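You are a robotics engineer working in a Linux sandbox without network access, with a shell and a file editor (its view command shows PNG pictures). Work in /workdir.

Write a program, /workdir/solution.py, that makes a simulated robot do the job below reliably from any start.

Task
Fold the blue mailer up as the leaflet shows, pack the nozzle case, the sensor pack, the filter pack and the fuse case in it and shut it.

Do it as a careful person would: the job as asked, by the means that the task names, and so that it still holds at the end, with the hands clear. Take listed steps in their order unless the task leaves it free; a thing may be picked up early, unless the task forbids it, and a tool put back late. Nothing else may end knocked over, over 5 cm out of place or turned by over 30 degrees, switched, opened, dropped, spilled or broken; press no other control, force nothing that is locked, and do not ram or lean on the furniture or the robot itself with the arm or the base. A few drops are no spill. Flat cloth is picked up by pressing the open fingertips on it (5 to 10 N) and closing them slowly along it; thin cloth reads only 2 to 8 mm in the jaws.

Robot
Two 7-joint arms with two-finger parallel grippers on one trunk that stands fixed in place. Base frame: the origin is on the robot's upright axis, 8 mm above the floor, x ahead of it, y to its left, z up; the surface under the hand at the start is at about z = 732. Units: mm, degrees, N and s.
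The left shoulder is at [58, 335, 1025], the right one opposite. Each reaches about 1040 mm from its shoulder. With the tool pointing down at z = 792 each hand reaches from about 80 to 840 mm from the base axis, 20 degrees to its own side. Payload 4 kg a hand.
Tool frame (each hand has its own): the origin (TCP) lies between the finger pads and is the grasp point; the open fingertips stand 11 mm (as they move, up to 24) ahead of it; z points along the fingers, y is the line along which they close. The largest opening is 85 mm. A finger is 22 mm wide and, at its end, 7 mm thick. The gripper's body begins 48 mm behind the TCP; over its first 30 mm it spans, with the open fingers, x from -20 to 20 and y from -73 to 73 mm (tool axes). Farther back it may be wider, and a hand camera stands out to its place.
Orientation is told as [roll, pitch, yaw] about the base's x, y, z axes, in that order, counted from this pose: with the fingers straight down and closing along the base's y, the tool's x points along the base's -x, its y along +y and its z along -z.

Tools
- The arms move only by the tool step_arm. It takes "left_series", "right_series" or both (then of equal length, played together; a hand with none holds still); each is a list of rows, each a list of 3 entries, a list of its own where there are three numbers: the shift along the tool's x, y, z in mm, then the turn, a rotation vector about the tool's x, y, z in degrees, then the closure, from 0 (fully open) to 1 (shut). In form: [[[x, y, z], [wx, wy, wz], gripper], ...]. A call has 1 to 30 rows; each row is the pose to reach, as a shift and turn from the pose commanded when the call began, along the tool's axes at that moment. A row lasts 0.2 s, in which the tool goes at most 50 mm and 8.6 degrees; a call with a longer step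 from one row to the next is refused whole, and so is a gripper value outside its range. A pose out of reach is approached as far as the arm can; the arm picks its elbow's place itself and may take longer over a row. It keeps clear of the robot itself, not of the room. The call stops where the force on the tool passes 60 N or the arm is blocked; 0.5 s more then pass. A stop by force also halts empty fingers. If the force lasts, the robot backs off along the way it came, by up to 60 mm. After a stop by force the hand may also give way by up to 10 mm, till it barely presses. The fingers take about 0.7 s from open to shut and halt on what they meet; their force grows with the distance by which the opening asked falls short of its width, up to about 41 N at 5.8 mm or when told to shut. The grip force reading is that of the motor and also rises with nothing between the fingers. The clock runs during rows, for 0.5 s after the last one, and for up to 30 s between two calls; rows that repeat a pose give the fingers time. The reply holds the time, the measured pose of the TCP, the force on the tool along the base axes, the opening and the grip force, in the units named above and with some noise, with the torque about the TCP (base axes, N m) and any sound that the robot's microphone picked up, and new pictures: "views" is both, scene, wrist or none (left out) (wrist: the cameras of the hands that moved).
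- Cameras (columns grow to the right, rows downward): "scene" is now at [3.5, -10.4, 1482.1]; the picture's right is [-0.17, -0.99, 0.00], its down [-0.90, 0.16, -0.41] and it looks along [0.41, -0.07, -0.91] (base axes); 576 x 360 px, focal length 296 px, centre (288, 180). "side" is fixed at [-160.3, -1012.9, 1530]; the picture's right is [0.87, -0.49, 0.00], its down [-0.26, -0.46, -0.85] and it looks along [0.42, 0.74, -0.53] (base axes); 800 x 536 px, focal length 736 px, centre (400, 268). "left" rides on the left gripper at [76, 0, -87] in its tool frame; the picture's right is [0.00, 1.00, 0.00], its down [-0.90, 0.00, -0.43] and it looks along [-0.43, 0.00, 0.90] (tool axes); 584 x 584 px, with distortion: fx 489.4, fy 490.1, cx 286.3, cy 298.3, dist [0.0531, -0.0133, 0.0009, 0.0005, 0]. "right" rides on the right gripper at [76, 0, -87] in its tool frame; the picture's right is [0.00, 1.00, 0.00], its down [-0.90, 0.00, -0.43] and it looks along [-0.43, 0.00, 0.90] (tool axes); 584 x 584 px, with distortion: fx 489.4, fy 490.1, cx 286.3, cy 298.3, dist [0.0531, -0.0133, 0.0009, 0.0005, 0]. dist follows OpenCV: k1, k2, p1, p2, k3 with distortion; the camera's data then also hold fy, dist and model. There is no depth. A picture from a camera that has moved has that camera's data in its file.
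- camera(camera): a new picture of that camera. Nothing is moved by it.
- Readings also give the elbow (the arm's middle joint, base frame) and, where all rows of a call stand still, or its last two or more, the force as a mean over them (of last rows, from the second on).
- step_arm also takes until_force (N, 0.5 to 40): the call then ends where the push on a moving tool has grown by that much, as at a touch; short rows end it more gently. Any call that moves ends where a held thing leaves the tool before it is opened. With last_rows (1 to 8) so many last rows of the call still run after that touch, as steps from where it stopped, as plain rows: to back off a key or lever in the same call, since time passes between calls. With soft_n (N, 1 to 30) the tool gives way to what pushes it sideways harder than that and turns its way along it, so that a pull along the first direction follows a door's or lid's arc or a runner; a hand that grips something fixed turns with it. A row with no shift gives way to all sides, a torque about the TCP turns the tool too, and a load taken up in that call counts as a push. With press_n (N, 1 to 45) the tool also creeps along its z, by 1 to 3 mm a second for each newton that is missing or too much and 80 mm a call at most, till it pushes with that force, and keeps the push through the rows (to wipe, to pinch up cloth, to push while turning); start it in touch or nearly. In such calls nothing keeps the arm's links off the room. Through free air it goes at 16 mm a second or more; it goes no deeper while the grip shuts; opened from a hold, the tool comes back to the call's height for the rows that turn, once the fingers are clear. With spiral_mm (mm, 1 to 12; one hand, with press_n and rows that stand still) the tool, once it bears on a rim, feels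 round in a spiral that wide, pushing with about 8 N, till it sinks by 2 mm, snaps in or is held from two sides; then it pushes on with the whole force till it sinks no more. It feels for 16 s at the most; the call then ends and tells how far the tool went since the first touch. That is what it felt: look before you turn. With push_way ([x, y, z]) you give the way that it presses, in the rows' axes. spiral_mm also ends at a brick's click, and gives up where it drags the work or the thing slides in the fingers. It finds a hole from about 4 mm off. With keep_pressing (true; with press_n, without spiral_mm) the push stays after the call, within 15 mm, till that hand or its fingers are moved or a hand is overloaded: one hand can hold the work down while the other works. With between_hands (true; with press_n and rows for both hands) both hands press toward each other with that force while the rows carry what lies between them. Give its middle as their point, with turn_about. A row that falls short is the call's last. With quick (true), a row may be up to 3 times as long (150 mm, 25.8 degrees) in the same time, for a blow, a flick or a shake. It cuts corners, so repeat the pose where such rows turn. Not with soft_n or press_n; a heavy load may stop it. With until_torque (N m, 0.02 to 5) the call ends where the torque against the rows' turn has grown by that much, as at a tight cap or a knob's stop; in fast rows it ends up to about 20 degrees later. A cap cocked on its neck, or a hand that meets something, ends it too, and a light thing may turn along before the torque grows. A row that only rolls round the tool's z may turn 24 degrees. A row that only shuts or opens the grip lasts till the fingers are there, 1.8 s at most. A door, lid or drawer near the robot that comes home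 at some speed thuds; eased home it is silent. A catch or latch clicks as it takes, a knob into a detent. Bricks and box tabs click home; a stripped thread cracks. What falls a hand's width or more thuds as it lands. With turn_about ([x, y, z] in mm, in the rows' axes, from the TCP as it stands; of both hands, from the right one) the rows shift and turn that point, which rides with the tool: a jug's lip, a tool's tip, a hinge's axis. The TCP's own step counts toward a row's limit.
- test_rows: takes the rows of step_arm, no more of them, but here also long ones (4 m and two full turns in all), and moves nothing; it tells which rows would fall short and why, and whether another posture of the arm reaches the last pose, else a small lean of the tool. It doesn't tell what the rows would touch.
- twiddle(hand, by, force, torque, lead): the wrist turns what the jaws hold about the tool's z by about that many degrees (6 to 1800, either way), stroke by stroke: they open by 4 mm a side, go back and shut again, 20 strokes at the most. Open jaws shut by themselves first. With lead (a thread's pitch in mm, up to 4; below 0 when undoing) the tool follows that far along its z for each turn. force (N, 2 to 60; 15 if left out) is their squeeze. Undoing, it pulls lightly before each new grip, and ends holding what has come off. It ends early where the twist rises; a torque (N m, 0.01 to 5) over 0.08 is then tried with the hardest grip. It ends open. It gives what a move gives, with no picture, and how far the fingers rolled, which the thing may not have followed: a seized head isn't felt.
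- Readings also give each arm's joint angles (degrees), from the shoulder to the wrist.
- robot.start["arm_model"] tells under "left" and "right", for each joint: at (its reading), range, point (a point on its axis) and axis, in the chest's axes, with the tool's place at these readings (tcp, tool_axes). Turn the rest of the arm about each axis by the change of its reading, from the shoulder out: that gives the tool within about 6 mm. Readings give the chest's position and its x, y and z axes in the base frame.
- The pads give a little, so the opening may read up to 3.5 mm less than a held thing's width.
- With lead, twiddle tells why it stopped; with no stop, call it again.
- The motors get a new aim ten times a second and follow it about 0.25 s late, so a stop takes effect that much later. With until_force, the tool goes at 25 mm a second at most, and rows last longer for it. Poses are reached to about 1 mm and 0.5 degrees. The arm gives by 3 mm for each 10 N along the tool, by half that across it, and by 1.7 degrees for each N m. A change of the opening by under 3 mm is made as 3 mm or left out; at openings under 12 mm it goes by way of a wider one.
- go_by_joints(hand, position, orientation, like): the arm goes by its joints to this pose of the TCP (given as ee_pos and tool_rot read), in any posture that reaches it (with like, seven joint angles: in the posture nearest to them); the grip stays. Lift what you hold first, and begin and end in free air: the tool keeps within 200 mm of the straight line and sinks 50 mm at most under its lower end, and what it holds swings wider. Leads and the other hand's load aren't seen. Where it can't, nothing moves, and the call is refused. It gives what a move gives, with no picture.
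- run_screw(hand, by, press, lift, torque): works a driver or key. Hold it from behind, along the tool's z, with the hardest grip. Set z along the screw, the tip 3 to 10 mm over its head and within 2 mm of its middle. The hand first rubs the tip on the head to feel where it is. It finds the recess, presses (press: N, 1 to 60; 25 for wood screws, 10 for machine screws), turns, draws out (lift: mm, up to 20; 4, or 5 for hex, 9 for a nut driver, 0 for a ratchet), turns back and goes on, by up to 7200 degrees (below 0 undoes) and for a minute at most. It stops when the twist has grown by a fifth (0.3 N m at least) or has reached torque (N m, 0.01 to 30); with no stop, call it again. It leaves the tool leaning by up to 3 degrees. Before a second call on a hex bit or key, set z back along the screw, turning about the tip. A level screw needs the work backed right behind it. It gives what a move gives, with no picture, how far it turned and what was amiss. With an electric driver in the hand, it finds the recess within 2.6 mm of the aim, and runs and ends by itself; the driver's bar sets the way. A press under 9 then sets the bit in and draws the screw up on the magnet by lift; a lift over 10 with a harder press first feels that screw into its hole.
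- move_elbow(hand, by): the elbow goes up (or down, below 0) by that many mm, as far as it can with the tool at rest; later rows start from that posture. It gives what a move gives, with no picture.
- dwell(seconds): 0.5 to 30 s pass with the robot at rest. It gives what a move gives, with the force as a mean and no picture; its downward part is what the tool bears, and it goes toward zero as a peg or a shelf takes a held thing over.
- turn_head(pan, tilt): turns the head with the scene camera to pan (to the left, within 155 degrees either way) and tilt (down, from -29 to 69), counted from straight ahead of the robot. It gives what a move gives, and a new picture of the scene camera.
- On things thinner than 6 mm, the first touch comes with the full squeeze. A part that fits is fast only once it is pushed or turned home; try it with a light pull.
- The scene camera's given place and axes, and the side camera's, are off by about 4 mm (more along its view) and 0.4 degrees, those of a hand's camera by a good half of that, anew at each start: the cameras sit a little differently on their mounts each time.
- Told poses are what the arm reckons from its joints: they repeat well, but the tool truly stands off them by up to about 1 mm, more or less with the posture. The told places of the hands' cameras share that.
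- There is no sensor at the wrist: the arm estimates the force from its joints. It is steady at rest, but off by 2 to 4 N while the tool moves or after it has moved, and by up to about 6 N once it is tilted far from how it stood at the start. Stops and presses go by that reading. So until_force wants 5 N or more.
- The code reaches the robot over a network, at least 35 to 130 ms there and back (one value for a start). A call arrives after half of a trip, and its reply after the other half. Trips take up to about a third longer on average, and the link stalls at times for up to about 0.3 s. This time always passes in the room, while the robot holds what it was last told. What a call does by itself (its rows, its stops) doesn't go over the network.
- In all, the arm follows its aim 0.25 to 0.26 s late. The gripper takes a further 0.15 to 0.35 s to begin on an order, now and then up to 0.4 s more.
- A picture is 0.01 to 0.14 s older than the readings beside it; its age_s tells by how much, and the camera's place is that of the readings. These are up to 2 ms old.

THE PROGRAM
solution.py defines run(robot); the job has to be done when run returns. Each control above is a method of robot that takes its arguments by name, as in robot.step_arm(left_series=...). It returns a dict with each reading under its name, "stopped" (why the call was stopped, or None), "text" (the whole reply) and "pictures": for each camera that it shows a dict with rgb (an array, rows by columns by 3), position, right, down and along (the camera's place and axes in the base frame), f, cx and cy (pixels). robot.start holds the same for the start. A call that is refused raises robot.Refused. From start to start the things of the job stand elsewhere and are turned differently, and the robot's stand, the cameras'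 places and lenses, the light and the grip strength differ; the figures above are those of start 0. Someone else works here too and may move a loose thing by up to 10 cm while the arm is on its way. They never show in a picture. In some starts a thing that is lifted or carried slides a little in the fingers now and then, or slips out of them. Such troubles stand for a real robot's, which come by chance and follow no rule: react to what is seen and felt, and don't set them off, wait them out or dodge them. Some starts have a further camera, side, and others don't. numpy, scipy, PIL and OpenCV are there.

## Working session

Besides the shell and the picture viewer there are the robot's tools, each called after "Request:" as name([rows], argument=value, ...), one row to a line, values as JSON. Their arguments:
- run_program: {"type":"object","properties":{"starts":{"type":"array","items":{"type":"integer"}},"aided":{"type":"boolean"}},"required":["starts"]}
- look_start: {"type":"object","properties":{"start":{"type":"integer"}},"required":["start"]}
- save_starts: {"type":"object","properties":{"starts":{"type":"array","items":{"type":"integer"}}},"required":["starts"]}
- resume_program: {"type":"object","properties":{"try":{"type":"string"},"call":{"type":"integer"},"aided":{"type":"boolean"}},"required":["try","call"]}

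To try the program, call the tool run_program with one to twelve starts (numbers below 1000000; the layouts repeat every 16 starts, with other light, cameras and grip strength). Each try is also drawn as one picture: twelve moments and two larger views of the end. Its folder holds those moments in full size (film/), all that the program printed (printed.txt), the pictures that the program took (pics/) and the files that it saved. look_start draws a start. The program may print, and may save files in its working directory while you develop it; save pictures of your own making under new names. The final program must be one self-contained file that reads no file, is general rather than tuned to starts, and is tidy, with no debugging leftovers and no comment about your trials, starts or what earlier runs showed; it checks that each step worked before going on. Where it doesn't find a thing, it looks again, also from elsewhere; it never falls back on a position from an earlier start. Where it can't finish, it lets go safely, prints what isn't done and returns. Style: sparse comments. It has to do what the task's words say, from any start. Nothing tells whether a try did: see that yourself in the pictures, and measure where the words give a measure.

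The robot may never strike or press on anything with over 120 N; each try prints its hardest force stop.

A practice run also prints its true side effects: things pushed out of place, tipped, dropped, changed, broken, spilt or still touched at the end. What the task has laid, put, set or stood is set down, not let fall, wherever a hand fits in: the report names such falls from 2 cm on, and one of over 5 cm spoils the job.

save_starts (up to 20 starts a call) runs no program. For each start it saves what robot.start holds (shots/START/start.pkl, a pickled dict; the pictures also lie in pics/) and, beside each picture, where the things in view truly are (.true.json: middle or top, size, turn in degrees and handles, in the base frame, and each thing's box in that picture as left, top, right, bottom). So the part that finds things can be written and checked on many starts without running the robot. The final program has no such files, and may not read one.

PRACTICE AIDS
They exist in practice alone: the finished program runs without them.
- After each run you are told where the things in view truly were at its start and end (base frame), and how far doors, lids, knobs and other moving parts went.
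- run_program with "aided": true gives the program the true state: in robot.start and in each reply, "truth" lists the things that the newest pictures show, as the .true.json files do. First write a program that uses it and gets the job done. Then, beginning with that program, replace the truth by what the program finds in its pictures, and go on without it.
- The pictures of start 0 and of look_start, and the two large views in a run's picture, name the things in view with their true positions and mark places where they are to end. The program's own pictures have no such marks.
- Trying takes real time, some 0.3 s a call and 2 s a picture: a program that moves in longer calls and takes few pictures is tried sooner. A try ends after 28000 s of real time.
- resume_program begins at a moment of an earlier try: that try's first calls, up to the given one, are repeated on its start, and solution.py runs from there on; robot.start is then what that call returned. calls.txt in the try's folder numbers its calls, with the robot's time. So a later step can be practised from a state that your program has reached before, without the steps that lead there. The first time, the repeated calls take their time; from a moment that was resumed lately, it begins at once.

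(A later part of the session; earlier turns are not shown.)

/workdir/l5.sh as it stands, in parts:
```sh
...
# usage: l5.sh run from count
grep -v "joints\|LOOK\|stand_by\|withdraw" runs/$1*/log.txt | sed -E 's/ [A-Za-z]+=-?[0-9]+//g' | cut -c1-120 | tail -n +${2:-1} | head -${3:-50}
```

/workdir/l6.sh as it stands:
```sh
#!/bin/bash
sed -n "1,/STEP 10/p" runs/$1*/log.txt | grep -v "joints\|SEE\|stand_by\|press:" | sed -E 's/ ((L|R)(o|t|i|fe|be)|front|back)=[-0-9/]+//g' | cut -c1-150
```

```bash
cd /workdir && for d in runs/122*; do echo $d; sed -n '/bend the flap/,/CHECKPOINT 10/p' $d/log.txt | grep "bend_flap\|LOOK" | tail -5 | sed -E 's/ ((L|R)(o|t|i|fe|be)|front|back)=[-0-9/]+//g; s/LOOK.*mis/ /' | cut -c1-110; grep "!!\|>>\|HOME\|WING" $d/log.txt | grep -v "tries\|click" | cut -c1-140 | tail -n +3; sed -n '/CHECKPOINT 14/,$p' $d/log.txt | grep "rake\|~~" | sed -E 's/ [A-Za-z]+=-?[0-9]+//g'; done
```

```text
runs/122_start107
331 t528 bend_flap:7 |r 41.8,102.9,173.1 w3.3 F-0,-2,0 M-0,1 y1 Lw=90 lid=-23 Rw=89 flap=7
332 t532 bend_flap:10 |r 41.9,146.7,125.2 w3.3 F2,3,5 M-0,1 y1 Lw=90 lid=-57 Rw=89 flap=94
334 t537 bend_flap:12 |r 42.3,81.3,230.9 w40.5 F0,2,-1 M-0,1 y1 Lw=90 Rw=89 flap=51
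    0.017,0.006,0.018 lid=-33/-32 flap=48/51 Lw=92/90 Rw=93/89 0.5s
    0.002,0.005,0.003 lid=-32/-32 flap=54/51 Lw=92/90 Rw=93/89 0.2s
    >> 71 stopped in row 2 (left hand): the held thing left the tool; the commanded pose is now the measured one
    >> 84 stopped in row 2 (left hand): the held thing left the tool; the commanded pose is now the measured one
    >> 97 stopped in row 2 (left hand): the held thing left the tool; the commanded pose is now the measured one
    >> 110 stopped in row 2 (left hand): the held thing left the tool; the commanded pose is now the measured one
    >> ELBOW 203 right 206,-78,1329
    >> ELBOW 204 right 206,-78,1329
    >> 356 stopped in row 15 (left hand): the held thing left the tool; the commanded pose is now the measured one
!! Setback: stopped in row 15 (left hand): the held thing left the tool; the commanded pose is now the measured one
    >> 438 stopped in row 12 (right hand): the held thing left the tool; the commanded pose is now the measured one
!! Setback: stopped in row 12 (right hand): the held thing left the tool; the commanded pose is now the measured one
  WING left sensor pack 78.2 true 76.6 wing 92 True
  WING left sensor pack 78.0 true 76.6 wing 92 True
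  WING left sensor pack 70.5 true 69.2 wing 92 False
  WING right nozzle case 78.0 true 77.5 wing 93 True
  WING right nozzle case 78.2 true 77.5 wing 93 True
    >> 547 stopped in row 9 (left hand): the held thing left the tool; the commanded pose is now the measured one
  WING right nozzle case 78.7 true 77.5 wing 93 True
  WING right nozzle case 76.6 true 75.5 wing 93 True
520 t779 rake:5 |l -63.7,3.3,54.1 w0.0 F-1,0,0 M0,-0 y-0
522 t787 rake:10 |l -55.3,3.1,89.2 w0.0 F-1,1,-1 M0,-0 y-0
546 t820 rake:5 |r 60.2,2.2,55.2 w0.0 F-1,-0,2 M-1,-0 y0
548 t825 rake:10 |r 59.4,2.4,114.0 w0.0 F-0,2,-1 M7,-0 y0
564 t840 rake:5 |r 60.0,2.5,53.3 w0.0 F-2,2,0 M0,-0 y0
566 t848 rake:10 |r 51.7,2.6,88.0 w0.0 F-0,1,0 M0,-0 y0
582 t863 rake:5 |r 57.1,3.6,53.7 w0.0 F-2,1,1 M-0,1 y0
584 t871 rake:10 |r 48.5,3.1,88.2 w0.0 F-1,1,-1 M-0,1 y0
runs/122_start205
314 t513 bend_flap:7 |r 41.8,109.0,170.1 w3.2 F1,-1,2 M-0,-0 y0 Lw=92 lid=-26 Rw=94 flap=10
315 t516 bend_flap:10 |r 42.0,146.0,124.8 w3.2 F0,1,5 M-0,-0 y0 Lw=92 lid=-59 Rw=94 flap=94
317 t522 bend_flap:12 |r 41.8,81.0,231.9 w40.8 F1,-0,0 M-0,-0 y0 Lw=92 Rw=94 flap=51
    0.002,0.002,0.014 lid=-35/-35 flap=54/51 Lw=95/92 Rw=96/94 0.5s
    0.002,0.002,0.001 lid=-35/-35 flap=54/51 Lw=95/92 Rw=96/94 0.2s
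    >> 77 stopped in row 2 (left hand): the held thing left the tool; the commanded pose is now the measured one
    >> 89 stopped in row 2 (left hand): the held thing left the tool; the commanded pose is now the measured one
    >> ELBOW 160 left 168,40,1310
    >> ELBOW 161 left 169,41,1311
    >> ELBOW 163 left 196,103,1352
  HOME left 20,19,52,100,-23,74,-42 -> -45,14,-28,104,7,64,15
    >> ELBOW 185 right 197,-74,1329
    >> ELBOW 186 right 197,-74,1329
  WING left sensor pack 77.0 true 77.0 wing 95 True
  WING left sensor pack 77.7 true 77.0 wing 95 True
  WING left sensor pack 70.9 true 69.6 wing 95 False
  WING right nozzle case 78.2 true 78.1 wing 96 True
  WING right nozzle case 78.4 true 78.1 wing 96 True
  WING right nozzle case 68.7 true 68.1 wing 96 False
465 t708 rake:5 |l -63.0,2.6,54.7 w0.0 F-1,-2,0 M-2,-0 y-0
467 t716 rake:10 |l -54.7,3.0,87.8 w0.0 F-1,-1,-1 M-2,-0 y-0
491 t747 rake:5 |r 60.6,1.9,53.6 w0.0 F1,-0,1 M-0,-1 y0
493 t754 rake:10 |r 51.3,2.6,87.7 w0.0 F0,0,0 M-0,-1 y0
runs/122_start230
330 t527 bend_flap:7 |r 41.7,107.3,171.8 w2.8 F-0,-0,1 M-1,-0 y0 Lw=92 lid=-26 Rw=94 flap=10
331 t531 bend_flap:10 |r 41.9,145.1,125.1 w2.8 F-1,-2,4 M-1,-0 y0 Lw=92 lid=-58 Rw=94 flap=95
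333 t536 bend_flap:12 |r 42.5,80.8,231.6 w40.0 F1,-2,-1 M-1,-0 y0 Lw=92 Rw=94 flap=52
    0.002,0.004,0.021 lid=-34/-35 flap=53/52 Lw=94/92 Rw=97/94 0.5s
    0.001,0.004,0.002 lid=-34/-35 flap=53/52 Lw=94/92 Rw=97/94 0.2s
    >> 71 stopped in row 2 (left hand): the held thing left the tool; the commanded pose is now the measured one
    >> 84 stopped in row 2 (left hand): the held thing left the tool; the commanded pose is now the measured one
    >> 96 stopped in row 2 (left hand): the held thing left the tool; the commanded pose is now the measured one
    >> 108 stopped in row 2 (left hand): the held thing left the tool; the commanded pose is now the measured one
    >> ELBOW 179 left 172,57,1325
    >> ELBOW 180 left 172,57,1325
    >> ELBOW 201 right 199,-90,1341
    >> ELBOW 202 right 199,-90,1341
  WING left sensor pack 77.5 true 76.6 wing 94 True
  WING left sensor pack 78.3 true 76.6 wing 94 True
  WING left sensor pack 70.9 true 69.0 wing 94 False
  WING right nozzle case 76.4 true 77.1 wing 97 True
  WING right nozzle case 77.4 true 77.1 wing 97 True
  WING right nozzle case 68.2 true 68.1 wing 97 False
481 t720 rake:5 |l -63.7,3.1,54.7 w0.0 F-1,1,-2 M-0,-1 y0
483 t728 rake:10 |l -54.7,3.2,87.3 w0.0 F-1,1,1 M-0,-1 y0
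507 t761 rake:5 |r 58.1,3.2,53.7 w0.0 F0,-0,1 M-1,-0 y1
509 t769 rake:10 |r 49.5,3.1,87.4 w0.0 F1,-0,-1 M-1,-0 y1
runs/122_start4
324 t528 bend_flap:7 |r 41.7,109.0,169.1 w3.2 F0,-1,0 M-1,-0 y1 Lw=93 lid=-27 Rw=94 flap=11
325 t531 bend_flap:10 |r 41.8,145.3,124.4 w3.2 F1,2,4 M-1,-0 y1 Lw=93 lid=-58 Rw=94 flap=94
327 t537 bend_flap:12 |r 42.0,81.9,230.4 w39.6 F-1,-1,1 M-1,-0 y1 Lw=93 Rw=94 flap=51
    0.001,0.010,0.023 lid=-37/-36 flap=50/51 Lw=94/93 Rw=97/94 0.5s
    0.001,0.005,0.001 lid=-36/-36 flap=51/51 Lw=94/93 Rw=97/94 0.2s
    >> 88 stopped in row 2 (left hand): the held thing left the tool; the commanded pose is now the measured one
    >> 102 stopped in row 2 (left hand): the held thing left the tool; the commanded pose is now the measured one
    >> ELBOW 173 left 198,73,1328
    >> ELBOW 174 left 199,73,1328
    >> ELBOW 195 right 204,-79,1330
    >> ELBOW 196 right 204,-79,1330
    >> 442 stopped in row 22 (right hand): the held thing left the tool; the commanded pose is now the measured one
!! Setback: stopped in row 22 (right hand): the held thing left the tool; the commanded pose is now the measured one
  WING left sensor pack 77.0 true 74.1 wing 94 True
  WING left sensor pack 76.9 true 74.1 wing 94 True
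  WING left sensor pack 69.7 true 67.1 wing 94 False
  WING right nozzle case 76.7 true 77.9 wing 97 True
  WING right nozzle case 76.4 true 77.9 wing 97 True
  WING right nozzle case 70.1 true 70.3 wing 97 False
492 t744 rake:5 |l -62.3,2.2,54.2 w0.0 F1,0,-0 M-2,0 y1
494 t752 rake:10 |l -53.5,2.5,87.8 w0.0 F1,0,-2 M-2,0 y1
518 t784 rake:5 |r 57.7,8.1,54.1 w0.0 F2,-3,2 M-0,1 y1
520 t792 rake:10 |r 49.3,8.3,88.6 w0.0 F1,-2,0 M-0,1 y1
```

```bash
cd /workdir && sed -n '/^53[5-9] /,/^58[5-9] /p' runs/122_start107/log.txt | grep -v "joints\|travel\|look_inside" | sed -E 's/ [A-Za-z]+=[-0-9/]+//g' | cut -c1-130 | head -34; grep -h "press:6" runs/122*/log.txt | grep ",5[0-9]\.[0-9] w6" | awk '{print $5,$7,$8}' | tr '\n' ';'
```

```text
538 t812 approach:2 |l -137.6,-4.9,137.2 w60.5 F-2,3,-0 M-0,-0 y0
540 t814 press:2 |l -103.2,-5.4,62.2 w60.5 F-2,2,-1 M-0,-0 y0
541 t816 press:6 |l -102.2,-4.2,56.5 w60.5 F-2,0,21 M-0,-0 y0
542 t818 press:6 |l -104.2,-3.3,55.3 w53.9 F-10,-3,42 M-0,-0 y0
  LOOK 545 458.0,2.3,731.8 -90.0 err -0.7,-0.0,-0.2 0.0 mis 0.019,0.011,0.010 0.3s
546 t820 rake:5 |r 60.2,2.2,55.2 w0.0 F-1,-0,2 M-1,-0 y0
    >> 547 stopped in row 9 (left hand): the held thing left the tool; the commanded pose is now the measured one
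548 t825 rake:10 |r 59.4,2.4,114.0 w0.0 F-0,2,-1 M7,-0 y0
549 t827 release_box:2 |l -138.9,-4.8,106.1 w60.5 F-1,2,-0 M7,-0 y0
  LOOK 555 458.2,-4.1,731.8 -90.0 err 0.9,-0.2,-0.2 0.0 mis 0.015,0.006,0.010 0.4s
  SEE 555 r fil 484,-2 e1,0 fus 441,-0 e1,-0 sen 463,51 e2,1 noz 461,-64 e0,-0
  WING right nozzle case 78.7 true 77.5 wing 93 True
556 t833 approach:2 |l -138.0,-5.0,136.5 w60.1 F-2,1,0 M1,-0 y0
558 t835 press:2 |l -102.9,-4.8,62.0 w60.1 F-1,3,-0 M1,-0 y0
559 t837 press:6 |l -101.9,-3.5,56.1 w61.6 F-2,-0,28 M1,-0 y0
560 t838 press:6 |l -101.7,-3.3,56.0 w62.0 F-4,-2,32 M1,-0 y0
  LOOK 563 458.1,-4.8,731.8 -90.1 err 0.2,-0.1,-0.2 0.1 mis 0.016,0.003,0.010 0.3s
564 t840 rake:5 |r 60.0,2.5,53.3 w0.0 F-2,2,0 M0,-0 y0
566 t848 rake:10 |r 51.7,2.6,88.0 w0.0 F-0,1,0 M0,-0 y0
567 t850 release_box:2 |l -137.0,-2.4,123.6 w62.5 F-1,3,-1 M0,-0 y0
  LOOK 573 458.1,-5.1,731.8 -90.1 err -0.1,-0.1,-0.2 0.1 mis 0.013,0.007,0.011 0.3s
  SEE 573 r fil 484,-2 e1,0 fus 441,-0 e-0,-0 sen 463,51 e1,1 noz 462,-63 e1,-1
  WING right nozzle case 76.6 true 75.5 wing 93 True
574 t856 approach:2 |l -138.1,-4.7,136.2 w60.1 F-1,3,-1 M-0,-0 y0
576 t858 press:2 |l -103.3,-4.7,62.1 w60.1 F-0,1,1 M-0,-0 y0
577 t859 press:6 |l -102.6,-4.1,56.1 w59.6 F-5,-2,30 M-0,-0 y0
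578 t861 press:6 |l -102.4,-3.3,55.9 w61.2 F-4,0,34 M-0,-0 y0
  LOOK 581 458.3,-5.1,731.8 -90.3 err -0.1,0.7,-0.2 0.3 mis 0.015,0.002,0.010 0.3s
582 t863 rake:5 |r 57.1,3.6,53.7 w0.0 F-2,1,1 M-0,1 y0
584 t871 rake:10 |r 48.5,3.1,88.2 w0.0 F-1,1,-1 M-0,1 y0
585 t873 release_box:2 |l -137.4,-3.5,124.1 w61.6 F-1,1,-1 M-0,1 y0
-101.7,-3.5,56.8 F-0,-1,23 M0,-0;-101.5,-3.5,56.5 F-4,-2,35 M0,-0;102.3,-4.8,56.2 F1,-4,26 M-0,1;104.5,-2.8,53.2 F5,-3,25 M-1,2;104.8,-2.8,52.1 F5,-3,30 M-1,2;104.8,-2.7,51.9 F6,-3,34 M-1,2;-102.2,-4.2,56.5 F-2,0,21 M-0,-0;-101.9,-3.5,56.1 F-2,-0,28 M1,-0;-101.7,-3.3,56.0 F-4,-2,32 M1,-0;-102.4,-3.3,55.9 F-4,0,34 M-0,-0;-101.1,-5.0,55.7 F-2,-2,24 M1,2;-101.1,-5.1,55.7 F-3,-3,31 M1,2;-101.8,-3.8,56.8 F-3,-4,29 M-0,-0;-101.6,-3.6,56.6 F-4,-4,34 M-0,-0;102.5,-4.8,56.6 F0,-3,28 M-1,0;102.2,-4.3,56.5 F2,-4,35 M-1,0;-102.6,-5.1,56.3 F-3,-4,28 M0,-1;-102.1,-4.7,56.2 F-3,-6,35 M0,-1;-102.0,-5.1,56.8 F-3,-5,28 M-0,-1;-102.0,-4.6,56.8 F-5,-6,35 M-0,-1;-101.8,-4.2,57.0 F-3,-1,28 M-0,-0;-102.0,-4.2,56.9 F-2,-2,33 M-0,-0;101.9,-4.2,56.3 F3,-4,28 M-1,-1;101.8,-4.0,56.2 F3,-4,32 M-1,-1;-102.6,-4.0,56.2 F-2,-1,25 M-0,-0;-102.9,-3.5,56.1 F-3,-2,33 M-0,-0;-101.6,-4.4,57.3 F-2,-2,29 M-1,-1;-102.2,-4.3,57.0 F-1,-2,33 M-1,-1;-101.4,-4.3,57.3 F-0,-2,26 M-1,0;-101.4,-4.0,57.1 F-2,-3,34 M-1,0;102.2,-4.5,56.3 F2,-4,28 M-1,0;102.1,-4.4,56.3 F2,-4,33 M-1,0;-102.0,-3.6,56.7 F-2,-2,26 M-0,2;-102.0,-3.3,56.7 F-2,-3,33 M-0,2;-101.9,-3.2,57.0 F-2,-3,28 M-0,0;-101.8,-3.1,56.8 F-1,-3,32 M-0,0;
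```

```bash
cd /workdir && rm -f exp.py; python3 lint.py | grep -v "unused local"; cat p[1-9]*.py > solution.py; python3 -m py_compile solution.py; wc -l solution.py; awk 'length>120' solution.py; grep -n "room = 85" solution.py; mkdir -p keep/c14; cp p[1-9]*.py keep/c14; cp solution.py keep/solution_123.py; diff keep/solution_113.py solution.py | grep -c '^[<>]'
```

```text
unused globals set()
undefined self. set()
unused attrs set()
long 0 lines 1741
1741 solution.py
1678:        room = 85 - 48 * sind(np.clip(self.state[hand + ' wing'] - 90, 4, 12))
61
```

Request:
run_program(starts=[294,183,168,169,170,171,172,173,174,175,176,177])

```text
start 294: the program ran to its end; ended at 1071 s after 598 calls; force stops 0; side effects: none; picture: runs/123_start294/film.png
truly, at the start (base frame, mm): blue mailer middle [467.0, -77.0, 749.0], turned -80.0 degrees; nozzle case middle [408.0, 214.0, 755.0], turned 73.0 degrees; blue mailer inside top [471.0, -76.0, 750.0], turned -80.0 degrees; sensor pack middle [508.0, 181.0, 756.0], turned 95.0 degrees; filter pack middle [337.0, -460.0, 755.0], turned -88.0 degrees; fuse case middle [543.0, -375.0, 755.0], turned -143.0 degrees; blue mailer left back ear middle [529.0, 56.0, 749.0], turned to 0.0 degrees (shut 90.0, open 0.0); blue mailer left lid wing middle [615.0, 59.0, 749.0], turned to 0.0 degrees (shut 90.0, open 0.0); blue mailer left wall top middle [440.0, 80.0, 749.0], turned to 0.0 degrees (shut 90.0, open 0.0); blue mailer left inner wall middle [434.0, 111.0, 749.0], turned to 0.0 degrees (shut 90.0, open 0.0); blue mailer left outer wall middle [445.0, 48.0, 749.0], turned to -0.0 degrees (shut 90.0, open 0.0); blue mailer right inner wall middle [501.0, -264.0, 749.0], turned to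 0.0 degrees (shut 90.0, open 0.0); blue mailer right wall top middle [495.0, -233.0, 749.0], turned to 0.0 degrees (shut 90.0, open 0.0); blue mailer right outer wall middle [490.0, -202.0, 749.0], turned to -0.0 degrees (shut 90.0, open 0.0); blue mailer right front ear middle [406.0, -209.0, 749.0], turned to -0.0 degrees (shut 90.0, open 0.0); blue mailer back wall middle [551.0, -62.0, 749.0], turned to -0.0 degrees (shut 90.0, open 0.0)
truly, at the end (base frame, mm): blue mailer middle [450.0, -10.0, 749.0], turned -89.0 degrees; nozzle case middle [400.0, 308.0, 755.0], turned 75.0 degrees; blue mailer inside top [454.0, -10.0, 750.0], turned -89.0 degrees; sensor pack middle [519.0, 319.0, 756.0], turned 94.0 degrees; filter pack middle [337.0, -460.0, 755.0], turned -88.0 degrees; fuse case middle [543.0, -375.0, 755.0], turned -143.0 degrees; blue mailer left lid wing middle [536.0, 100.0, 853.0], turned to 0.0 degrees (shut 90.0, open 0.0); blue mailer right lid wing middle [541.0, -116.0, 853.0], turned to 0.1 degrees (shut 90.0, open 0.0); blue mailer right inner wall middle [452.0, -115.0, 804.0], turned to 78.2 degrees (shut 90.0, open 0.0); blue mailer right wall top middle [453.0, -143.0, 798.0], turned to 42.6 degrees (shut 90.0, open 0.0); blue mailer left wall top middle [448.0, 85.0, 806.0], turned to 90.7 degrees (shut 90.0, open 0.0); blue mailer right outer wall middle [453.0, -126.0, 772.0], turned to 52.3 degrees (shut 90.0, open 0.0); blue mailer left outer wall middle [448.0, 89.0, 778.0], turned to 89.5 degrees (shut 90.0, open 0.0); blue mailer right front ear middle [421.0, -104.0, 776.0], turned to 92.8 degrees (shut 90.0, open 0.0); blue mailer left inner wall middle [448.0, 81.0, 778.0], turned to 88.6 degrees (shut 90.0, open 0.0);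 blue mailer tuck flap middle [581.0, -7.0, 919.0], turned to 0.9 degrees (shut 90.0, open 0.0)
truly, parts that move: blue mailer left back ear turns from 90 (shut) to 0 (open) degrees: 0 at the start, -55.5 to 159.3 on the way, 89.5 at the end; blue mailer left lid wing turns from 90 (shut) to 0 (open) degrees: 0 at the start, 0 to 0.1 on the way, 0 at the end; blue mailer left wall top turns from 90 (shut) to 0 (open) degrees: 0 at the start, -0.5 to 99.2 on the way, 90.7 at the end; blue mailer left inner wall turns from 90 (shut) to 0 (open) degrees: 0 at the start, -0.5 to 100.9 on the way, 88.6 at the end; blue mailer left outer wall turns from 90 (shut) to 0 (open) degrees: -0 at the start, -0 to 90.4 on the way, 89.5 at the end; blue mailer right inner wall turns from 90 (shut) to 0 (open) degrees: 0 at the start, -0.5 to 138.6 on the way, 78.2 at the end; blue mailer right wall top turns from 90 (shut) to 0 (open) degrees: 0 at the start, -0.7 to 87.7 on the way, 42.6 at the end; blue mailer right outer wall turns from 90 (shut) to 0 (open) degrees: -0 at the start, -0 to 91.2 on the way, 52.3 at the end
Setback: the fingers find nothing to press on
Setback: the fingers find nothing to press on
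Not done: lock the right side, bend the left wing, bend the right wing, bend the flap, pack the nozzle case, pack the sensor pack, pack the filter pack, pack the fuse case, shut the lid

start 183: the program ran to its end; ended at 731 s after 480 calls; force stops 0; side effects: none; picture: runs/123_start183/film.png
truly, at the start (base frame, mm): blue mailer middle [430.0, -36.0, 740.0], turned -120.0 degrees; nozzle case middle [390.0, 212.0, 746.0], turned 78.0 degrees; blue mailer inside top [434.0, -38.0, 741.0], turned -120.0 degrees; sensor pack middle [555.0, 188.0, 747.0], turned -166.0 degrees; filter pack middle [361.0, -426.0, 746.0], turned 179.0 degrees; fuse case middle [363.0, -313.0, 746.0], turned -44.0 degrees; blue mailer left inner wall middle [526.0, 128.0, 740.0], turned to 0.0 degrees (shut 90.0, open 0.0); blue mailer left wall top middle [510.0, 101.0, 740.0], turned to 0.0 degrees (shut 90.0, open 0.0); blue mailer left outer wall middle [494.0, 74.0, 740.0], turned to -0.0 degrees (shut 90.0, open 0.0); blue mailer left front ear middle [418.0, 110.0, 740.0], turned to -0.0 degrees (shut 90.0, open 0.0); blue mailer right lid wing middle [523.0, -214.0, 740.0], turned to 0.0 degrees (shut 90.0, open 0.0); blue mailer right back ear middle [443.0, -182.0, 740.0], turned to 0.0 degrees (shut 90.0, open 0.0); blue mailer left back ear middle [563.0, 26.0, 740.0], turned to 0.0 degrees (shut 90.0, open 0.0); blue mailer lid middle [576.0, -121.0, 740.0], turned to -0.0 degrees (shut 90.0, open 0.0); blue mailer right wall top middle [351.0, -173.0, 740.0], turned to 0.0 degrees (shut 90.0, open 0.0); blue mailer right outer wall middle [367.0, -146.0, 740.0], turned to -0.0 degrees (shut 90.0, open 0.0)
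truly, at the end (base frame, mm): blue mailer middle [445.0, -9.0, 740.0], turned -89.0 degrees; nozzle case middle [448.0, -67.0, 749.0], turned 1.0 degrees; blue mailer inside top [449.0, -9.0, 741.0], turned -89.0 degrees; sensor pack middle [445.0, 53.0, 750.0], turned 1.0 degrees; filter pack middle [472.0, -5.0, 749.0], turned -89.0 degrees; fuse case middle [428.0, -6.0, 749.0], turned 90.0 degrees; blue mailer left wall top middle [444.0, 86.0, 797.0], turned to 91.3 degrees (shut 90.0, open 0.0); blue mailer right wall top middle [447.0, -104.0, 796.0], turned to 93.3 degrees (shut 90.0, open 0.0); blue mailer left lid wing middle [445.0, 77.0, 773.0], turned to 94.2 degrees (shut 90.0, open 0.0); blue mailer right lid wing middle [447.0, -94.0, 773.0], turned to 94.1 degrees (shut 90.0, open 0.0); blue mailer left outer wall middle [444.0, 90.0, 768.0], turned to 89.5 degrees (shut 90.0, open 0.0); blue mailer right outer wall middle [447.0, -107.0, 768.0], turned to 89.5 degrees (shut 90.0, open 0.0); blue mailer left inner wall middle [444.0, 83.0, 768.0], turned to 88.0 degrees (shut 90.0, open 0.0); blue mailer right inner wall middle [447.0, -100.0, 768.0], turned to 86.0 degrees (shut 90.0, open 0.0); blue mailer right front ear middle [415.0, -104.0, 767.0], turned to 89.5 degrees (shut 90.0, open 0.0); blue mailer left front ear middle [412.0, 86.0, 767.0], turned to 89.5 degrees (shut 90.0, open 0.0)
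truly, parts that move: blue mailer left inner wall turns from 90 (shut) to 0 (open) degrees: 0 at the start, 0 to 109.8 on the way, 88 at the end; blue mailer left wall top turns from 90 (shut) to 0 (open) degrees: 0 at the start, 0 to 98.8 on the way, 91.3 at the end; blue mailer left outer wall turns from 90 (shut) to 0 (open) degrees: -0 at the start, -0 to 90.5 on the way, 89.5 at the end; blue mailer left front ear turns from 90 (shut) to 0 (open) degrees: -0 at the start, -22.1 to 159.4 on the way, 89.5 at the end; blue mailer right lid wing turns from 90 (shut) to 0 (open) degrees: 0 at the start, 0 to 165.3 on the way, 94.1 at the end; blue mailer right back ear turns from 90 (shut) to 0 (open) degrees: 0 at the start, -64.8 to 159.2 on the way, 89.5 at the end; blue mailer left back ear turns from 90 (shut) to 0 (open) degrees: 0 at the start, -64.8 to 160.3 on the way, 89.5 at the end; blue mailer lid turns from 90 (shut) to 0 (open) degrees: -0 at the start, -68.3 to 91.5 on the way, 91.5 at the end
The mailer is folded, packed and shut.

start 168: the program ran to its end; ended at 796 s after 512 calls; force stops 0; side effects: none; picture: runs/123_start168/film.png
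truly, at the start (base frame, mm): blue mailer middle [613.0, -194.0, 745.0], turned 84.0 degrees; nozzle case middle [374.0, 267.0, 751.0], turned -135.0 degrees; blue mailer inside top [609.0, -193.0, 746.0], turned 84.0 degrees; sensor pack middle [479.0, 301.0, 752.0], turned 118.0 degrees; filter pack middle [330.0, -300.0, 751.0], turned -45.0 degrees; fuse case middle [393.0, -434.0, 751.0], turned 176.0 degrees; blue mailer left lid wing middle [433.0, -282.0, 745.0], turned to 0.0 degrees (shut 90.0, open 0.0); blue mailer left back ear middle [516.0, -303.0, 745.0], turned to 0.0 degrees (shut 90.0, open 0.0); blue mailer right inner wall middle [634.0, -5.0, 745.0], turned to 0.0 degrees (shut 90.0, open 0.0); blue mailer lid middle [445.0, -175.0, 745.0], turned to -0.0 degrees (shut 90.0, open 0.0); blue mailer right back ear middle [543.0, -65.0, 745.0], turned to 0.0 degrees (shut 90.0, open 0.0); blue mailer right wall top middle [630.0, -36.0, 745.0], turned to 0.0 degrees (shut 90.0, open 0.0); blue mailer back wall middle [528.0, -184.0, 745.0], turned to -0.0 degrees (shut 90.0, open 0.0); blue mailer left outer wall middle [599.0, -320.0, 745.0], turned to -0.0 degrees (shut 90.0, open 0.0); blue mailer left wall top middle [595.0, -351.0, 745.0], turned to 0.0 degrees (shut 90.0, open 0.0); blue mailer right lid wing middle [456.0, -68.0, 745.0], turned to 0.0 degrees (shut 90.0, open 0.0)
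truly, at the end (base frame, mm): blue mailer middle [448.0, -4.0, 745.0], turned -90.0 degrees; nozzle case middle [451.0, -63.0, 754.0], turned -2.0 degrees; blue mailer inside top [452.0, -4.0, 746.0], turned -90.0 degrees; sensor pack middle [451.0, 56.0, 755.0], turned 1.0 degrees; filter pack middle [473.0, -1.0, 754.0], turned 90.0 degrees; fuse case middle [430.0, -1.0, 754.0], turned -90.0 degrees; blue mailer right wall top middle [447.0, -99.0, 802.0], turned to 92.9 degrees (shut 90.0, open 0.0); blue mailer left wall top middle [448.0, 91.0, 802.0], turned to 91.5 degrees (shut 90.0, open 0.0); blue mailer right lid wing middle [448.0, -90.0, 779.0], turned to 94.4 degrees (shut 90.0, open 0.0); blue mailer right outer wall middle [447.0, -103.0, 774.0], turned to 89.5 degrees (shut 90.0, open 0.0); blue mailer left lid wing middle [448.0, 82.0, 779.0], turned to 93.3 degrees (shut 90.0, open 0.0); blue mailer left outer wall middle [448.0, 94.0, 774.0], turned to 89.5 degrees (shut 90.0, open 0.0); blue mailer right inner wall middle [447.0, -96.0, 774.0], turned to 86.3 degrees (shut 90.0, open 0.0); blue mailer right front ear middle [416.0, -99.0, 772.0], turned to 89.5 degrees (shut 90.0, open 0.0); blue mailer left inner wall middle [448.0, 87.0, 774.0], turned to 87.8 degrees (shut 90.0, open 0.0); blue mailer left front ear middle [416.0, 91.0, 772.0], turned to 89.5 degrees (shut 90.0, open 0.0)
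truly, parts that move: blue mailer left lid wing turns from 90 (shut) to 0 (open) degrees: 0 at the start, 0 to 163.3 on the way, 93.3 at the end; blue mailer left back ear turns from 90 (shut) to 0 (open) degrees: 0 at the start, -69.1 to 159.1 on the way, 89.5 at the end; blue mailer right inner wall turns from 90 (shut) to 0 (open) degrees: 0 at the start, 0 to 103 on the way, 86.3 at the end; blue mailer lid turns from 90 (shut) to 0 (open) degrees: -0 at the start, -69.6 to 91.5 on the way, 91.5 at the end; blue mailer right back ear turns from 90 (shut) to 0 (open) degrees: 0 at the start, -75.4 to 158.2 on the way, 89.5 at the end; blue mailer right wall top turns from 90 (shut) to 0 (open) degrees: 0 at the start, 0 to 98.5 on the way, 92.9 at the end; blue mailer back wall turns from 90 (shut) to 0 (open) degrees: -0 at the start, -0 to 157.7 on the way, 90.9 at the end; blue mailer left outer wall turns from 90 (shut) to 0 (open) degrees: -0 at the start, -0 to 90.5 on the way, 89.5 at the end
The mailer is folded, packed and shut.

start 169: the program ran to its end; ended at 822 s after 552 calls; force stops 0; side effects: none; picture: runs/123_start169/film.png
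truly, at the start (base frame, mm): blue mailer middle [543.0, 7.0, 732.0], turned -54.0 degrees; nozzle case middle [592.0, 297.0, 739.0], turned 178.0 degrees; blue mailer inside top [546.0, 10.0, 734.0], turned -54.0 degrees; sensor pack middle [718.0, 265.0, 739.0], turned 85.0 degrees; filter pack middle [754.0, -191.0, 739.0], turned 102.0 degrees; fuse case middle [621.0, -326.0, 739.0], turned -72.0 degrees; blue mailer right front ear middle [546.0, -139.0, 732.0], turned to -0.0 degrees (shut 90.0, open 0.0); blue mailer left back ear middle [540.0, 154.0, 732.0], turned to 0.0 degrees (shut 90.0, open 0.0); blue mailer left inner wall middle [431.0, 161.0, 732.0], turned to 0.0 degrees (shut 90.0, open 0.0); blue mailer left wall top middle [449.0, 136.0, 732.0], turned to 0.0 degrees (shut 90.0, open 0.0); blue mailer left outer wall middle [468.0, 110.0, 732.0], turned to -0.0 degrees (shut 90.0, open 0.0); blue mailer left lid wing middle [616.0, 194.0, 732.0], turned to 0.0 degrees (shut 90.0, open 0.0); blue mailer right wall top middle [637.0, -121.0, 732.0], turned to 0.0 degrees (shut 90.0, open 0.0); blue mailer right inner wall middle [655.0, -146.0, 732.0], turned to 0.0 degrees (shut 90.0, open 0.0); blue mailer right outer wall middle [618.0, -95.0, 732.0], turned to -0.0 degrees (shut 90.0, open 0.0); blue mailer front wall middle [475.0, -43.0, 732.0], turned to 0.0 degrees (shut 90.0, open 0.0)
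truly, at the end (base frame, mm): blue mailer middle [473.0, -2.0, 732.0], turned -91.0 degrees; nozzle case middle [474.0, -54.0, 742.0], turned -1.0 degrees; blue mailer inside top [477.0, -3.0, 734.0], turned -91.0 degrees; sensor pack middle [478.0, 59.0, 742.0], turned -1.0 degrees; filter pack middle [497.0, 1.0, 742.0], turned -91.0 degrees; fuse case middle [454.0, 2.0, 742.0], turned 89.0 degrees; blue mailer left wall top middle [475.0, 93.0, 789.0], turned to 91.2 degrees (shut 90.0, open 0.0); blue mailer right wall top middle [471.0, -98.0, 789.0], turned to 92.7 degrees (shut 90.0, open 0.0); blue mailer left lid wing middle [475.0, 85.0, 766.0], turned to 89.8 degrees (shut 90.0, open 0.0); blue mailer right lid wing middle [472.0, -87.0, 766.0], turned to 95.6 degrees (shut 90.0, open 0.0); blue mailer left outer wall middle [475.0, 96.0, 761.0], turned to 89.5 degrees (shut 90.0, open 0.0); blue mailer right outer wall middle [471.0, -101.0, 761.0], turned to 89.5 degrees (shut 90.0, open 0.0); blue mailer left inner wall middle [475.0, 89.0, 761.0], turned to 88.1 degrees (shut 90.0, open 0.0); blue mailer left front ear middle [443.0, 93.0, 760.0], turned to 89.5 degrees (shut 90.0, open 0.0); blue mailer right inner wall middle [471.0, -94.0, 761.0], turned to 86.6 degrees (shut 90.0, open 0.0); blue mailer right front ear middle [439.0, -97.0, 760.0], turned to 89.5 degrees (shut 90.0, open 0.0)
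truly, parts that move: blue mailer right front ear turns from 90 (shut) to 0 (open) degrees: -0 at the start, -17.7 to 165 on the way, 89.5 at the end; blue mailer left back ear turns from 90 (shut) to 0 (open) degrees: 0 at the start, -36.1 to 159.5 on the way, 89.5 at the end; blue mailer left inner wall turns from 90 (shut) to 0 (open) degrees: 0 at the start, 0 to 105.3 on the way, 88.1 at the end; blue mailer left wall top turns from 90 (shut) to 0 (open) degrees: 0 at the start, 0 to 95.7 on the way, 91.2 at the end; blue mailer left outer wall turns from 90 (shut) to 0 (open) degrees: -0 at the start, -0 to 90.5 on the way, 89.5 at the end; blue mailer left lid wing turns from 90 (shut) to 0 (open) degrees: 0 at the start, 0 to 157.6 on the way, 89.8 at the end; blue mailer right wall top turns from 90 (shut) to 0 (open) degrees: 0 at the start, 0 to 98.8 on the way, 92.7 at the end; blue mailer right inner wall turns from 90 (shut) to 0 (open) degrees: 0 at the start, 0 to 109.8 on the way, 86.6 at the end
Setback: stopped in row 6 (left hand): the held thing left the tool; the commanded pose is now the measured one
The mailer is folded, packed and shut.

start 170: the program ran to its end; ended at 694 s after 469 calls; force stops 0; side effects: none; picture: runs/123_start170/film.png
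truly, at the start (base frame, mm): blue mailer middle [538.0, 18.0, 741.0], turned -175.0 degrees; nozzle case middle [432.0, 307.0, 748.0], turned 39.0 degrees; blue mailer inside top [538.0, 14.0, 743.0], turned -175.0 degrees; sensor pack middle [598.0, 303.0, 748.0], turned -131.0 degrees; filter pack middle [379.0, -230.0, 748.0], turned 130.0 degrees; fuse case middle [552.0, -352.0, 748.0], turned 171.0 degrees; blue mailer lid middle [551.0, -150.0, 741.0], turned to -0.0 degrees (shut 90.0, open 0.0); blue mailer right lid wing middle [444.0, -159.0, 741.0], turned to 0.0 degrees (shut 90.0, open 0.0); blue mailer tuck flap middle [557.0, -229.0, 741.0], turned to -0.0 degrees (shut 90.0, open 0.0); blue mailer back wall middle [545.0, -67.0, 741.0], turned to -0.0 degrees (shut 90.0, open 0.0); blue mailer right back ear middle [425.0, -75.0, 741.0], turned to 0.0 degrees (shut 90.0, open 0.0); blue mailer left lid wing middle [659.0, -142.0, 741.0], turned to 0.0 degrees (shut 90.0, open 0.0); blue mailer front wall middle [531.0, 102.0, 741.0], turned to 0.0 degrees (shut 90.0, open 0.0); blue mailer left back ear middle [664.0, -56.0, 741.0], turned to 0.0 degrees (shut 90.0, open 0.0); blue mailer left front ear middle [651.0, 111.0, 741.0], turned to -0.0 degrees (shut 90.0, open 0.0); blue mailer right outer wall middle [411.0, 8.0, 741.0], turned to -0.0 degrees (shut 90.0, open 0.0)
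truly, at the end (base frame, mm): blue mailer middle [432.0, -5.0, 741.0], turned -90.0 degrees; nozzle case middle [434.0, -62.0, 751.0], turned 179.0 degrees; blue mailer inside top [436.0, -5.0, 743.0], turned -90.0 degrees; sensor pack middle [434.0, 57.0, 751.0], turned -178.0 degrees; filter pack middle [459.0, 0.0, 751.0], turned -90.0 degrees; fuse case middle [416.0, -1.0, 751.0], turned -90.0 degrees; blue mailer right wall top middle [433.0, -100.0, 798.0], turned to 93.1 degrees (shut 90.0, open 0.0); blue mailer left wall top middle [431.0, 90.0, 798.0], turned to 91.0 degrees (shut 90.0, open 0.0); blue mailer right lid wing middle [433.0, -90.0, 775.0], turned to 94.7 degrees (shut 90.0, open 0.0); blue mailer left lid wing middle [432.0, 82.0, 775.0], turned to 90.8 degrees (shut 90.0, open 0.0); blue mailer right outer wall middle [433.0, -103.0, 770.0], turned to 89.5 degrees (shut 90.0, open 0.0); blue mailer left outer wall middle [431.0, 94.0, 770.0], turned to 89.5 degrees (shut 90.0, open 0.0); blue mailer right inner wall middle [433.0, -96.0, 770.0], turned to 86.1 degrees (shut 90.0, open 0.0); blue mailer left inner wall middle [431.0, 87.0, 770.0], turned to 88.3 degrees (shut 90.0, open 0.0); blue mailer right front ear middle [401.0, -100.0, 769.0], turned to 89.5 degrees (shut 90.0, open 0.0); blue mailer left front ear middle [399.0, 90.0, 769.0], turned to 89.5 degrees (shut 90.0, open 0.0)
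truly, parts that move: blue mailer lid turns from 90 (shut) to 0 (open) degrees: -0 at the start, -69.7 to 91.5 on the way, 91.5 at the end; blue mailer right lid wing turns from 90 (shut) to 0 (open) degrees: 0 at the start, 0 to 166.7 on the way, 94.7 at the end; blue mailer tuck flap turns from 90 (shut) to 0 (open) degrees: -0 at the start, -0 to 95.9 on the way, 88 at the end; blue mailer back wall turns from 90 (shut) to 0 (open) degrees: -0 at the start, -0 to 157.9 on the way, 90.9 at the end; blue mailer right back ear turns from 90 (shut) to 0 (open) degrees: 0 at the start, -69.6 to 158.2 on the way, 89.5 at the end; blue mailer left lid wing turns from 90 (shut) to 0 (open) degrees: 0 at the start, 0 to 161 on the way, 90.8 at the end; blue mailer front wall turns from 90 (shut) to 0 (open) degrees: 0 at the start, 0 to 144.7 on the way, 89.4 at the end; blue mailer left back ear turns from 90 (shut) to 0 (open) degrees: 0 at the start, -70.1 to 161.7 on the way, 89.5 at the end
Setback: stopped in row 7 (right hand): the held thing left the tool; the commanded pose is now the measured one
The mailer is folded, packed and shut.

start 171: the program ran to its end; ended at 770 s after 510 calls; force stops 0; side effects: none; picture: runs/123_start171/film.png
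truly, at the start (base frame, mm): blue mailer middle [450.0, -12.0, 733.0], turned -85.0 degrees; nozzle case middle [554.0, 310.0, 740.0], turned 117.0 degrees; blue mailer inside top [454.0, -12.0, 735.0], turned -85.0 degrees; sensor pack middle [669.0, 152.0, 740.0], turned 82.0 degrees; filter pack middle [373.0, -278.0, 740.0], turned 125.0 degrees; fuse case middle [466.0, -384.0, 740.0], turned 49.0 degrees; blue mailer right inner wall middle [466.0, -202.0, 733.0], turned to 0.0 degrees (shut 90.0, open 0.0); blue mailer right wall top middle [464.0, -171.0, 733.0], turned to 0.0 degrees (shut 90.0, open 0.0); blue mailer right outer wall middle [461.0, -139.0, 733.0], turned to -0.0 degrees (shut 90.0, open 0.0); blue mailer right back ear middle [544.0, -124.0, 733.0], turned to 0.0 degrees (shut 90.0, open 0.0); blue mailer right front ear middle [377.0, -139.0, 733.0], turned to -0.0 degrees (shut 90.0, open 0.0); blue mailer left inner wall middle [433.0, 177.0, 733.0], turned to 0.0 degrees (shut 90.0, open 0.0); blue mailer left back ear middle [522.0, 114.0, 733.0], turned to 0.0 degrees (shut 90.0, open 0.0); blue mailer right lid wing middle [628.0, -105.0, 733.0], turned to 0.0 degrees (shut 90.0, open 0.0); blue mailer left wall top middle [436.0, 146.0, 733.0], turned to 0.0 degrees (shut 90.0, open 0.0); blue mailer left lid wing middle [609.0, 110.0, 733.0], turned to 0.0 degrees (shut 90.0, open 0.0)
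truly, at the end (base frame, mm): blue mailer middle [443.0, -6.0, 733.0], turned -90.0 degrees; nozzle case middle [447.0, -65.0, 743.0], turned 0.0 degrees; blue mailer inside top [447.0, -6.0, 735.0], turned -90.0 degrees; sensor pack middle [446.0, 56.0, 743.0], turned 0.0 degrees; filter pack middle [469.0, -2.0, 743.0], turned -90.0 degrees; fuse case middle [427.0, -3.0, 743.0], turned -90.0 degrees; blue mailer right wall top middle [443.0, -101.0, 790.0], turned to 92.8 degrees (shut 90.0, open 0.0); blue mailer left wall top middle [444.0, 89.0, 790.0], turned to 91.7 degrees (shut 90.0, open 0.0); blue mailer left lid wing middle [444.0, 80.0, 767.0], turned to 92.6 degrees (shut 90.0, open 0.0); blue mailer right lid wing middle [443.0, -91.0, 767.0], turned to 95.8 degrees (shut 90.0, open 0.0); blue mailer right outer wall middle [443.0, -105.0, 762.0], turned to 89.5 degrees (shut 90.0, open 0.0); blue mailer left outer wall middle [444.0, 92.0, 762.0], turned to 89.5 degrees (shut 90.0, open 0.0); blue mailer right inner wall middle [443.0, -98.0, 762.0], turned to 86.5 degrees (shut 90.0, open 0.0); blue mailer left inner wall middle [444.0, 85.0, 762.0], turned to 87.5 degrees (shut 90.0, open 0.0); blue mailer right front ear middle [411.0, -101.0, 761.0], turned to 89.5 degrees (shut 90.0, open 0.0); blue mailer left front ear middle [412.0, 89.0, 761.0], turned to 89.5 degrees (shut 90.0, open 0.0)
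truly, parts that move: blue mailer right inner wall turns from 90 (shut) to 0 (open) degrees: 0 at the start, 0 to 103.7 on the way, 86.5 at the end; blue mailer right wall top turns from 90 (shut) to 0 (open) degrees: 0 at the start, 0 to 99.1 on the way, 92.8 at the end; blue mailer right outer wall turns from 90 (shut) to 0 (open) degrees: -0 at the start, -0 to 90.5 on the way, 89.5 at the end; blue mailer right back ear turns from 90 (shut) to 0 (open) degrees: 0 at the start, -64.8 to 158.9 on the way, 89.5 at the end; blue mailer right front ear turns from 90 (shut) to 0 (open) degrees: -0 at the start, -17.2 to 161.5 on the way, 89.5 at the end; blue mailer left inner wall turns from 90 (shut) to 0 (open) degrees: 0 at the start, 0 to 102.5 on the way, 87.5 at the end; blue mailer left back ear turns from 90 (shut) to 0 (open) degrees: 0 at the start, -64.8 to 159.4 on the way, 89.5 at the end; blue mailer right lid wing turns from 90 (shut) to 0 (open) degrees: 0 at the start, 0 to 165.8 on the way, 95.8 at the end
The mailer is folded, packed and shut.

start 172: the program ran to its end; ended at 781 s after 482 calls; force stops 0; side effects: none; picture: runs/123_start172/film.png
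truly, at the start (base frame, mm): blue mailer middle [523.0, 98.0, 734.0], turned 107.0 degrees; nozzle case middle [352.0, 352.0, 741.0], turned 169.0 degrees; blue mailer inside top [520.0, 96.0, 736.0], turned 107.0 degrees; sensor pack middle [491.0, 456.0, 741.0], turned 135.0 degrees; filter pack middle [368.0, -182.0, 741.0], turned -10.0 degrees; fuse case middle [450.0, -196.0, 741.0], turned -168.0 degrees; blue mailer left back ear middle [477.0, -41.0, 734.0], turned to 0.0 degrees (shut 90.0, open 0.0); blue mailer left lid wing middle [392.0, -54.0, 734.0], turned to 0.0 degrees (shut 90.0, open 0.0); blue mailer left outer wall middle [560.0, -24.0, 734.0], turned to -0.0 degrees (shut 90.0, open 0.0); blue mailer left wall top middle [569.0, -55.0, 734.0], turned to 0.0 degrees (shut 90.0, open 0.0); blue mailer left inner wall middle [578.0, -85.0, 734.0], turned to 0.0 degrees (shut 90.0, open 0.0); blue mailer back wall middle [442.0, 73.0, 734.0], turned to -0.0 degrees (shut 90.0, open 0.0); blue mailer lid middle [362.0, 49.0, 734.0], turned to -0.0 degrees (shut 90.0, open 0.0); blue mailer tuck flap middle [286.0, 27.0, 734.0], turned to -0.0 degrees (shut 90.0, open 0.0); blue mailer left front ear middle [638.0, 7.0, 734.0], turned to -0.0 degrees (shut 90.0, open 0.0); blue mailer right inner wall middle [469.0, 280.0, 734.0], turned to 0.0 degrees (shut 90.0, open 0.0)
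truly, at the end (base frame, mm): blue mailer middle [457.0, -6.0, 734.0], turned -90.0 degrees; nozzle case middle [461.0, -64.0, 744.0], turned -1.0 degrees; blue mailer inside top [461.0, -6.0, 736.0], turned -90.0 degrees; sensor pack middle [461.0, 56.0, 744.0], turned 1.0 degrees; filter pack middle [482.0, -2.0, 744.0], turned 90.0 degrees; fuse case middle [440.0, -2.0, 744.0], turned -90.0 degrees; blue mailer right wall top middle [457.0, -101.0, 791.0], turned to 92.6 degrees (shut 90.0, open 0.0); blue mailer left wall top middle [457.0, 89.0, 791.0], turned to 88.4 degrees (shut 90.0, open 0.0); blue mailer right lid wing middle [458.0, -92.0, 768.0], turned to 93.5 degrees (shut 90.0, open 0.0); blue mailer right outer wall middle [457.0, -105.0, 763.0], turned to 89.5 degrees (shut 90.0, open 0.0); blue mailer left lid wing middle [458.0, 79.0, 768.0], turned to 94.7 degrees (shut 90.0, open 0.0); blue mailer left outer wall middle [457.0, 92.0, 763.0], turned to 89.5 degrees (shut 90.0, open 0.0); blue mailer right inner wall middle [457.0, -98.0, 763.0], turned to 86.7 degrees (shut 90.0, open 0.0); blue mailer left inner wall middle [457.0, 85.0, 763.0], turned to 90.9 degrees (shut 90.0, open 0.0); blue mailer right front ear middle [426.0, -101.0, 762.0], turned to 89.5 degrees (shut 90.0, open 0.0); blue mailer left front ear middle [425.0, 89.0, 762.0], turned to 89.5 degrees (shut 90.0, open 0.0)
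truly, parts that move: blue mailer left back ear turns from 90 (shut) to 0 (open) degrees: 0 at the start, -63.1 to 160.1 on the way, 89.5 at the end; blue mailer left lid wing turns from 90 (shut) to 0 (open) degrees: 0 at the start, 0 to 166 on the way, 94.7 at the end; blue mailer left outer wall turns from 90 (shut) to 0 (open) degrees: -0 at the start, -0 to 90.5 on the way, 89.5 at the end; blue mailer left wall top turns from 90 (shut) to 0 (open) degrees: 0 at the start, 0 to 92.2 on the way, 88.4 at the end; blue mailer left inner wall turns from 90 (shut) to 0 (open) degrees: 0 at the start, 0 to 106 on the way, 90.9 at the end; blue mailer back wall turns from 90 (shut) to 0 (open) degrees: -0 at the start, -0 to 156.4 on the way, 90.9 at the end; blue mailer lid turns from 90 (shut) to 0 (open) degrees: -0 at the start, -67.6 to 91.5 on the way, 91.5 at the end; blue mailer tuck flap turns from 90 (shut) to 0 (open) degrees: -0 at the start, -0 to 95.8 on the way, 88 at the end
Setback: stopped in row 8 (right hand): the held thing left the tool; the commanded pose is now the measured one
The mailer is folded, packed and shut.

start 173: the program ran to its end; ended at 728 s after 465 calls; force stops 0; side effects: none; picture: runs/123_start173/film.png
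truly, at the start (base frame, mm): blue mailer middle [507.0, 91.0, 738.0], turned -179.0 degrees; nozzle case middle [687.0, 251.0, 745.0], turned -117.0 degrees; blue mailer inside top [507.0, 87.0, 740.0], turned -179.0 degrees; sensor pack middle [491.0, 280.0, 745.0], turned -47.0 degrees; filter pack middle [645.0, -293.0, 745.0], turned -80.0 degrees; fuse case middle [362.0, -270.0, 745.0], turned 20.0 degrees; blue mailer tuck flap middle [512.0, -157.0, 738.0], turned to -0.0 degrees (shut 90.0, open 0.0); blue mailer lid middle [510.0, -77.0, 738.0], turned to -0.0 degrees (shut 90.0, open 0.0); blue mailer left lid wing middle [618.0, -76.0, 738.0], turned to 0.0 degrees (shut 90.0, open 0.0); blue mailer right lid wing middle [402.0, -80.0, 738.0], turned to 0.0 degrees (shut 90.0, open 0.0); blue mailer back wall middle [508.0, 6.0, 738.0], turned to -0.0 degrees (shut 90.0, open 0.0); blue mailer front wall middle [505.0, 176.0, 738.0], turned to 0.0 degrees (shut 90.0, open 0.0); blue mailer right front ear middle [385.0, 173.0, 738.0], turned to -0.0 degrees (shut 90.0, open 0.0); blue mailer left back ear middle [628.0, 10.0, 738.0], turned to 0.0 degrees (shut 90.0, open 0.0); blue mailer right back ear middle [389.0, 5.0, 738.0], turned to 0.0 degrees (shut 90.0, open 0.0); blue mailer left front ear middle [625.0, 178.0, 738.0], turned to -0.0 degrees (shut 90.0, open 0.0)
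truly, at the end (base frame, mm): blue mailer middle [448.0, -3.0, 738.0], turned -91.0 degrees; nozzle case middle [450.0, -61.0, 748.0], turned 179.0 degrees; blue mailer inside top [452.0, -3.0, 740.0], turned -91.0 degrees; sensor pack middle [451.0, 59.0, 748.0], turned 179.0 degrees; filter pack middle [475.0, 0.0, 748.0], turned 89.0 degrees; fuse case middle [431.0, 1.0, 748.0], turned 89.0 degrees; blue mailer left wall top middle [449.0, 92.0, 795.0], turned to 91.1 degrees (shut 90.0, open 0.0); blue mailer right wall top middle [447.0, -98.0, 795.0], turned to 92.9 degrees (shut 90.0, open 0.0); blue mailer left lid wing middle [450.0, 83.0, 772.0], turned to 93.2 degrees (shut 90.0, open 0.0); blue mailer right lid wing middle [447.0, -88.0, 772.0], turned to 95.3 degrees (shut 90.0, open 0.0); blue mailer right outer wall middle [447.0, -102.0, 767.0], turned to 89.5 degrees (shut 90.0, open 0.0); blue mailer left outer wall middle [449.0, 95.0, 767.0], turned to 89.5 degrees (shut 90.0, open 0.0); blue mailer left inner wall middle [449.0, 88.0, 767.0], turned to 88.2 degrees (shut 90.0, open 0.0); blue mailer right inner wall middle [447.0, -94.0, 767.0], turned to 86.4 degrees (shut 90.0, open 0.0); blue mailer left front ear middle [417.0, 92.0, 766.0], turned to 89.5 degrees (shut 90.0, open 0.0); blue mailer right front ear middle [415.0, -98.0, 766.0], turned to 89.5 degrees (shut 90.0, open 0.0)
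truly, parts that move: blue mailer tuck flap turns from 90 (shut) to 0 (open) degrees: -0 at the start, -0 to 96.2 on the way, 88 at the end; blue mailer lid turns from 90 (shut) to 0 (open) degrees: -0 at the start, -62.2 to 91.5 on the way, 91.5 at the end; blue mailer left lid wing turns from 90 (shut) to 0 (open) degrees: 0 at the start, 0 to 163.7 on the way, 93.2 at the end; blue mailer right lid wing turns from 90 (shut) to 0 (open) degrees: 0 at the start, 0 to 166.7 on the way, 95.3 at the end; blue mailer back wall turns from 90 (shut) to 0 (open) degrees: -0 at the start, -0 to 151.9 on the way, 90.9 at the end; blue mailer front wall turns from 90 (shut) to 0 (open) degrees: 0 at the start, 0 to 142.8 on the way, 89.4 at the end; blue mailer right front ear turns from 90 (shut) to 0 (open) degrees: -0 at the start, -17.9 to 162.6 on the way, 89.5 at the end; blue mailer left back ear turns from 90 (shut) to 0 (open) degrees: 0 at the start, -47.4 to 159 on the way, 89.5 at the end
The mailer is folded, packed and shut.

start 174: the program ran to its end; ended at 842 s after 551 calls; force stops 0; side effects: none; picture: runs/123_start174/film.png
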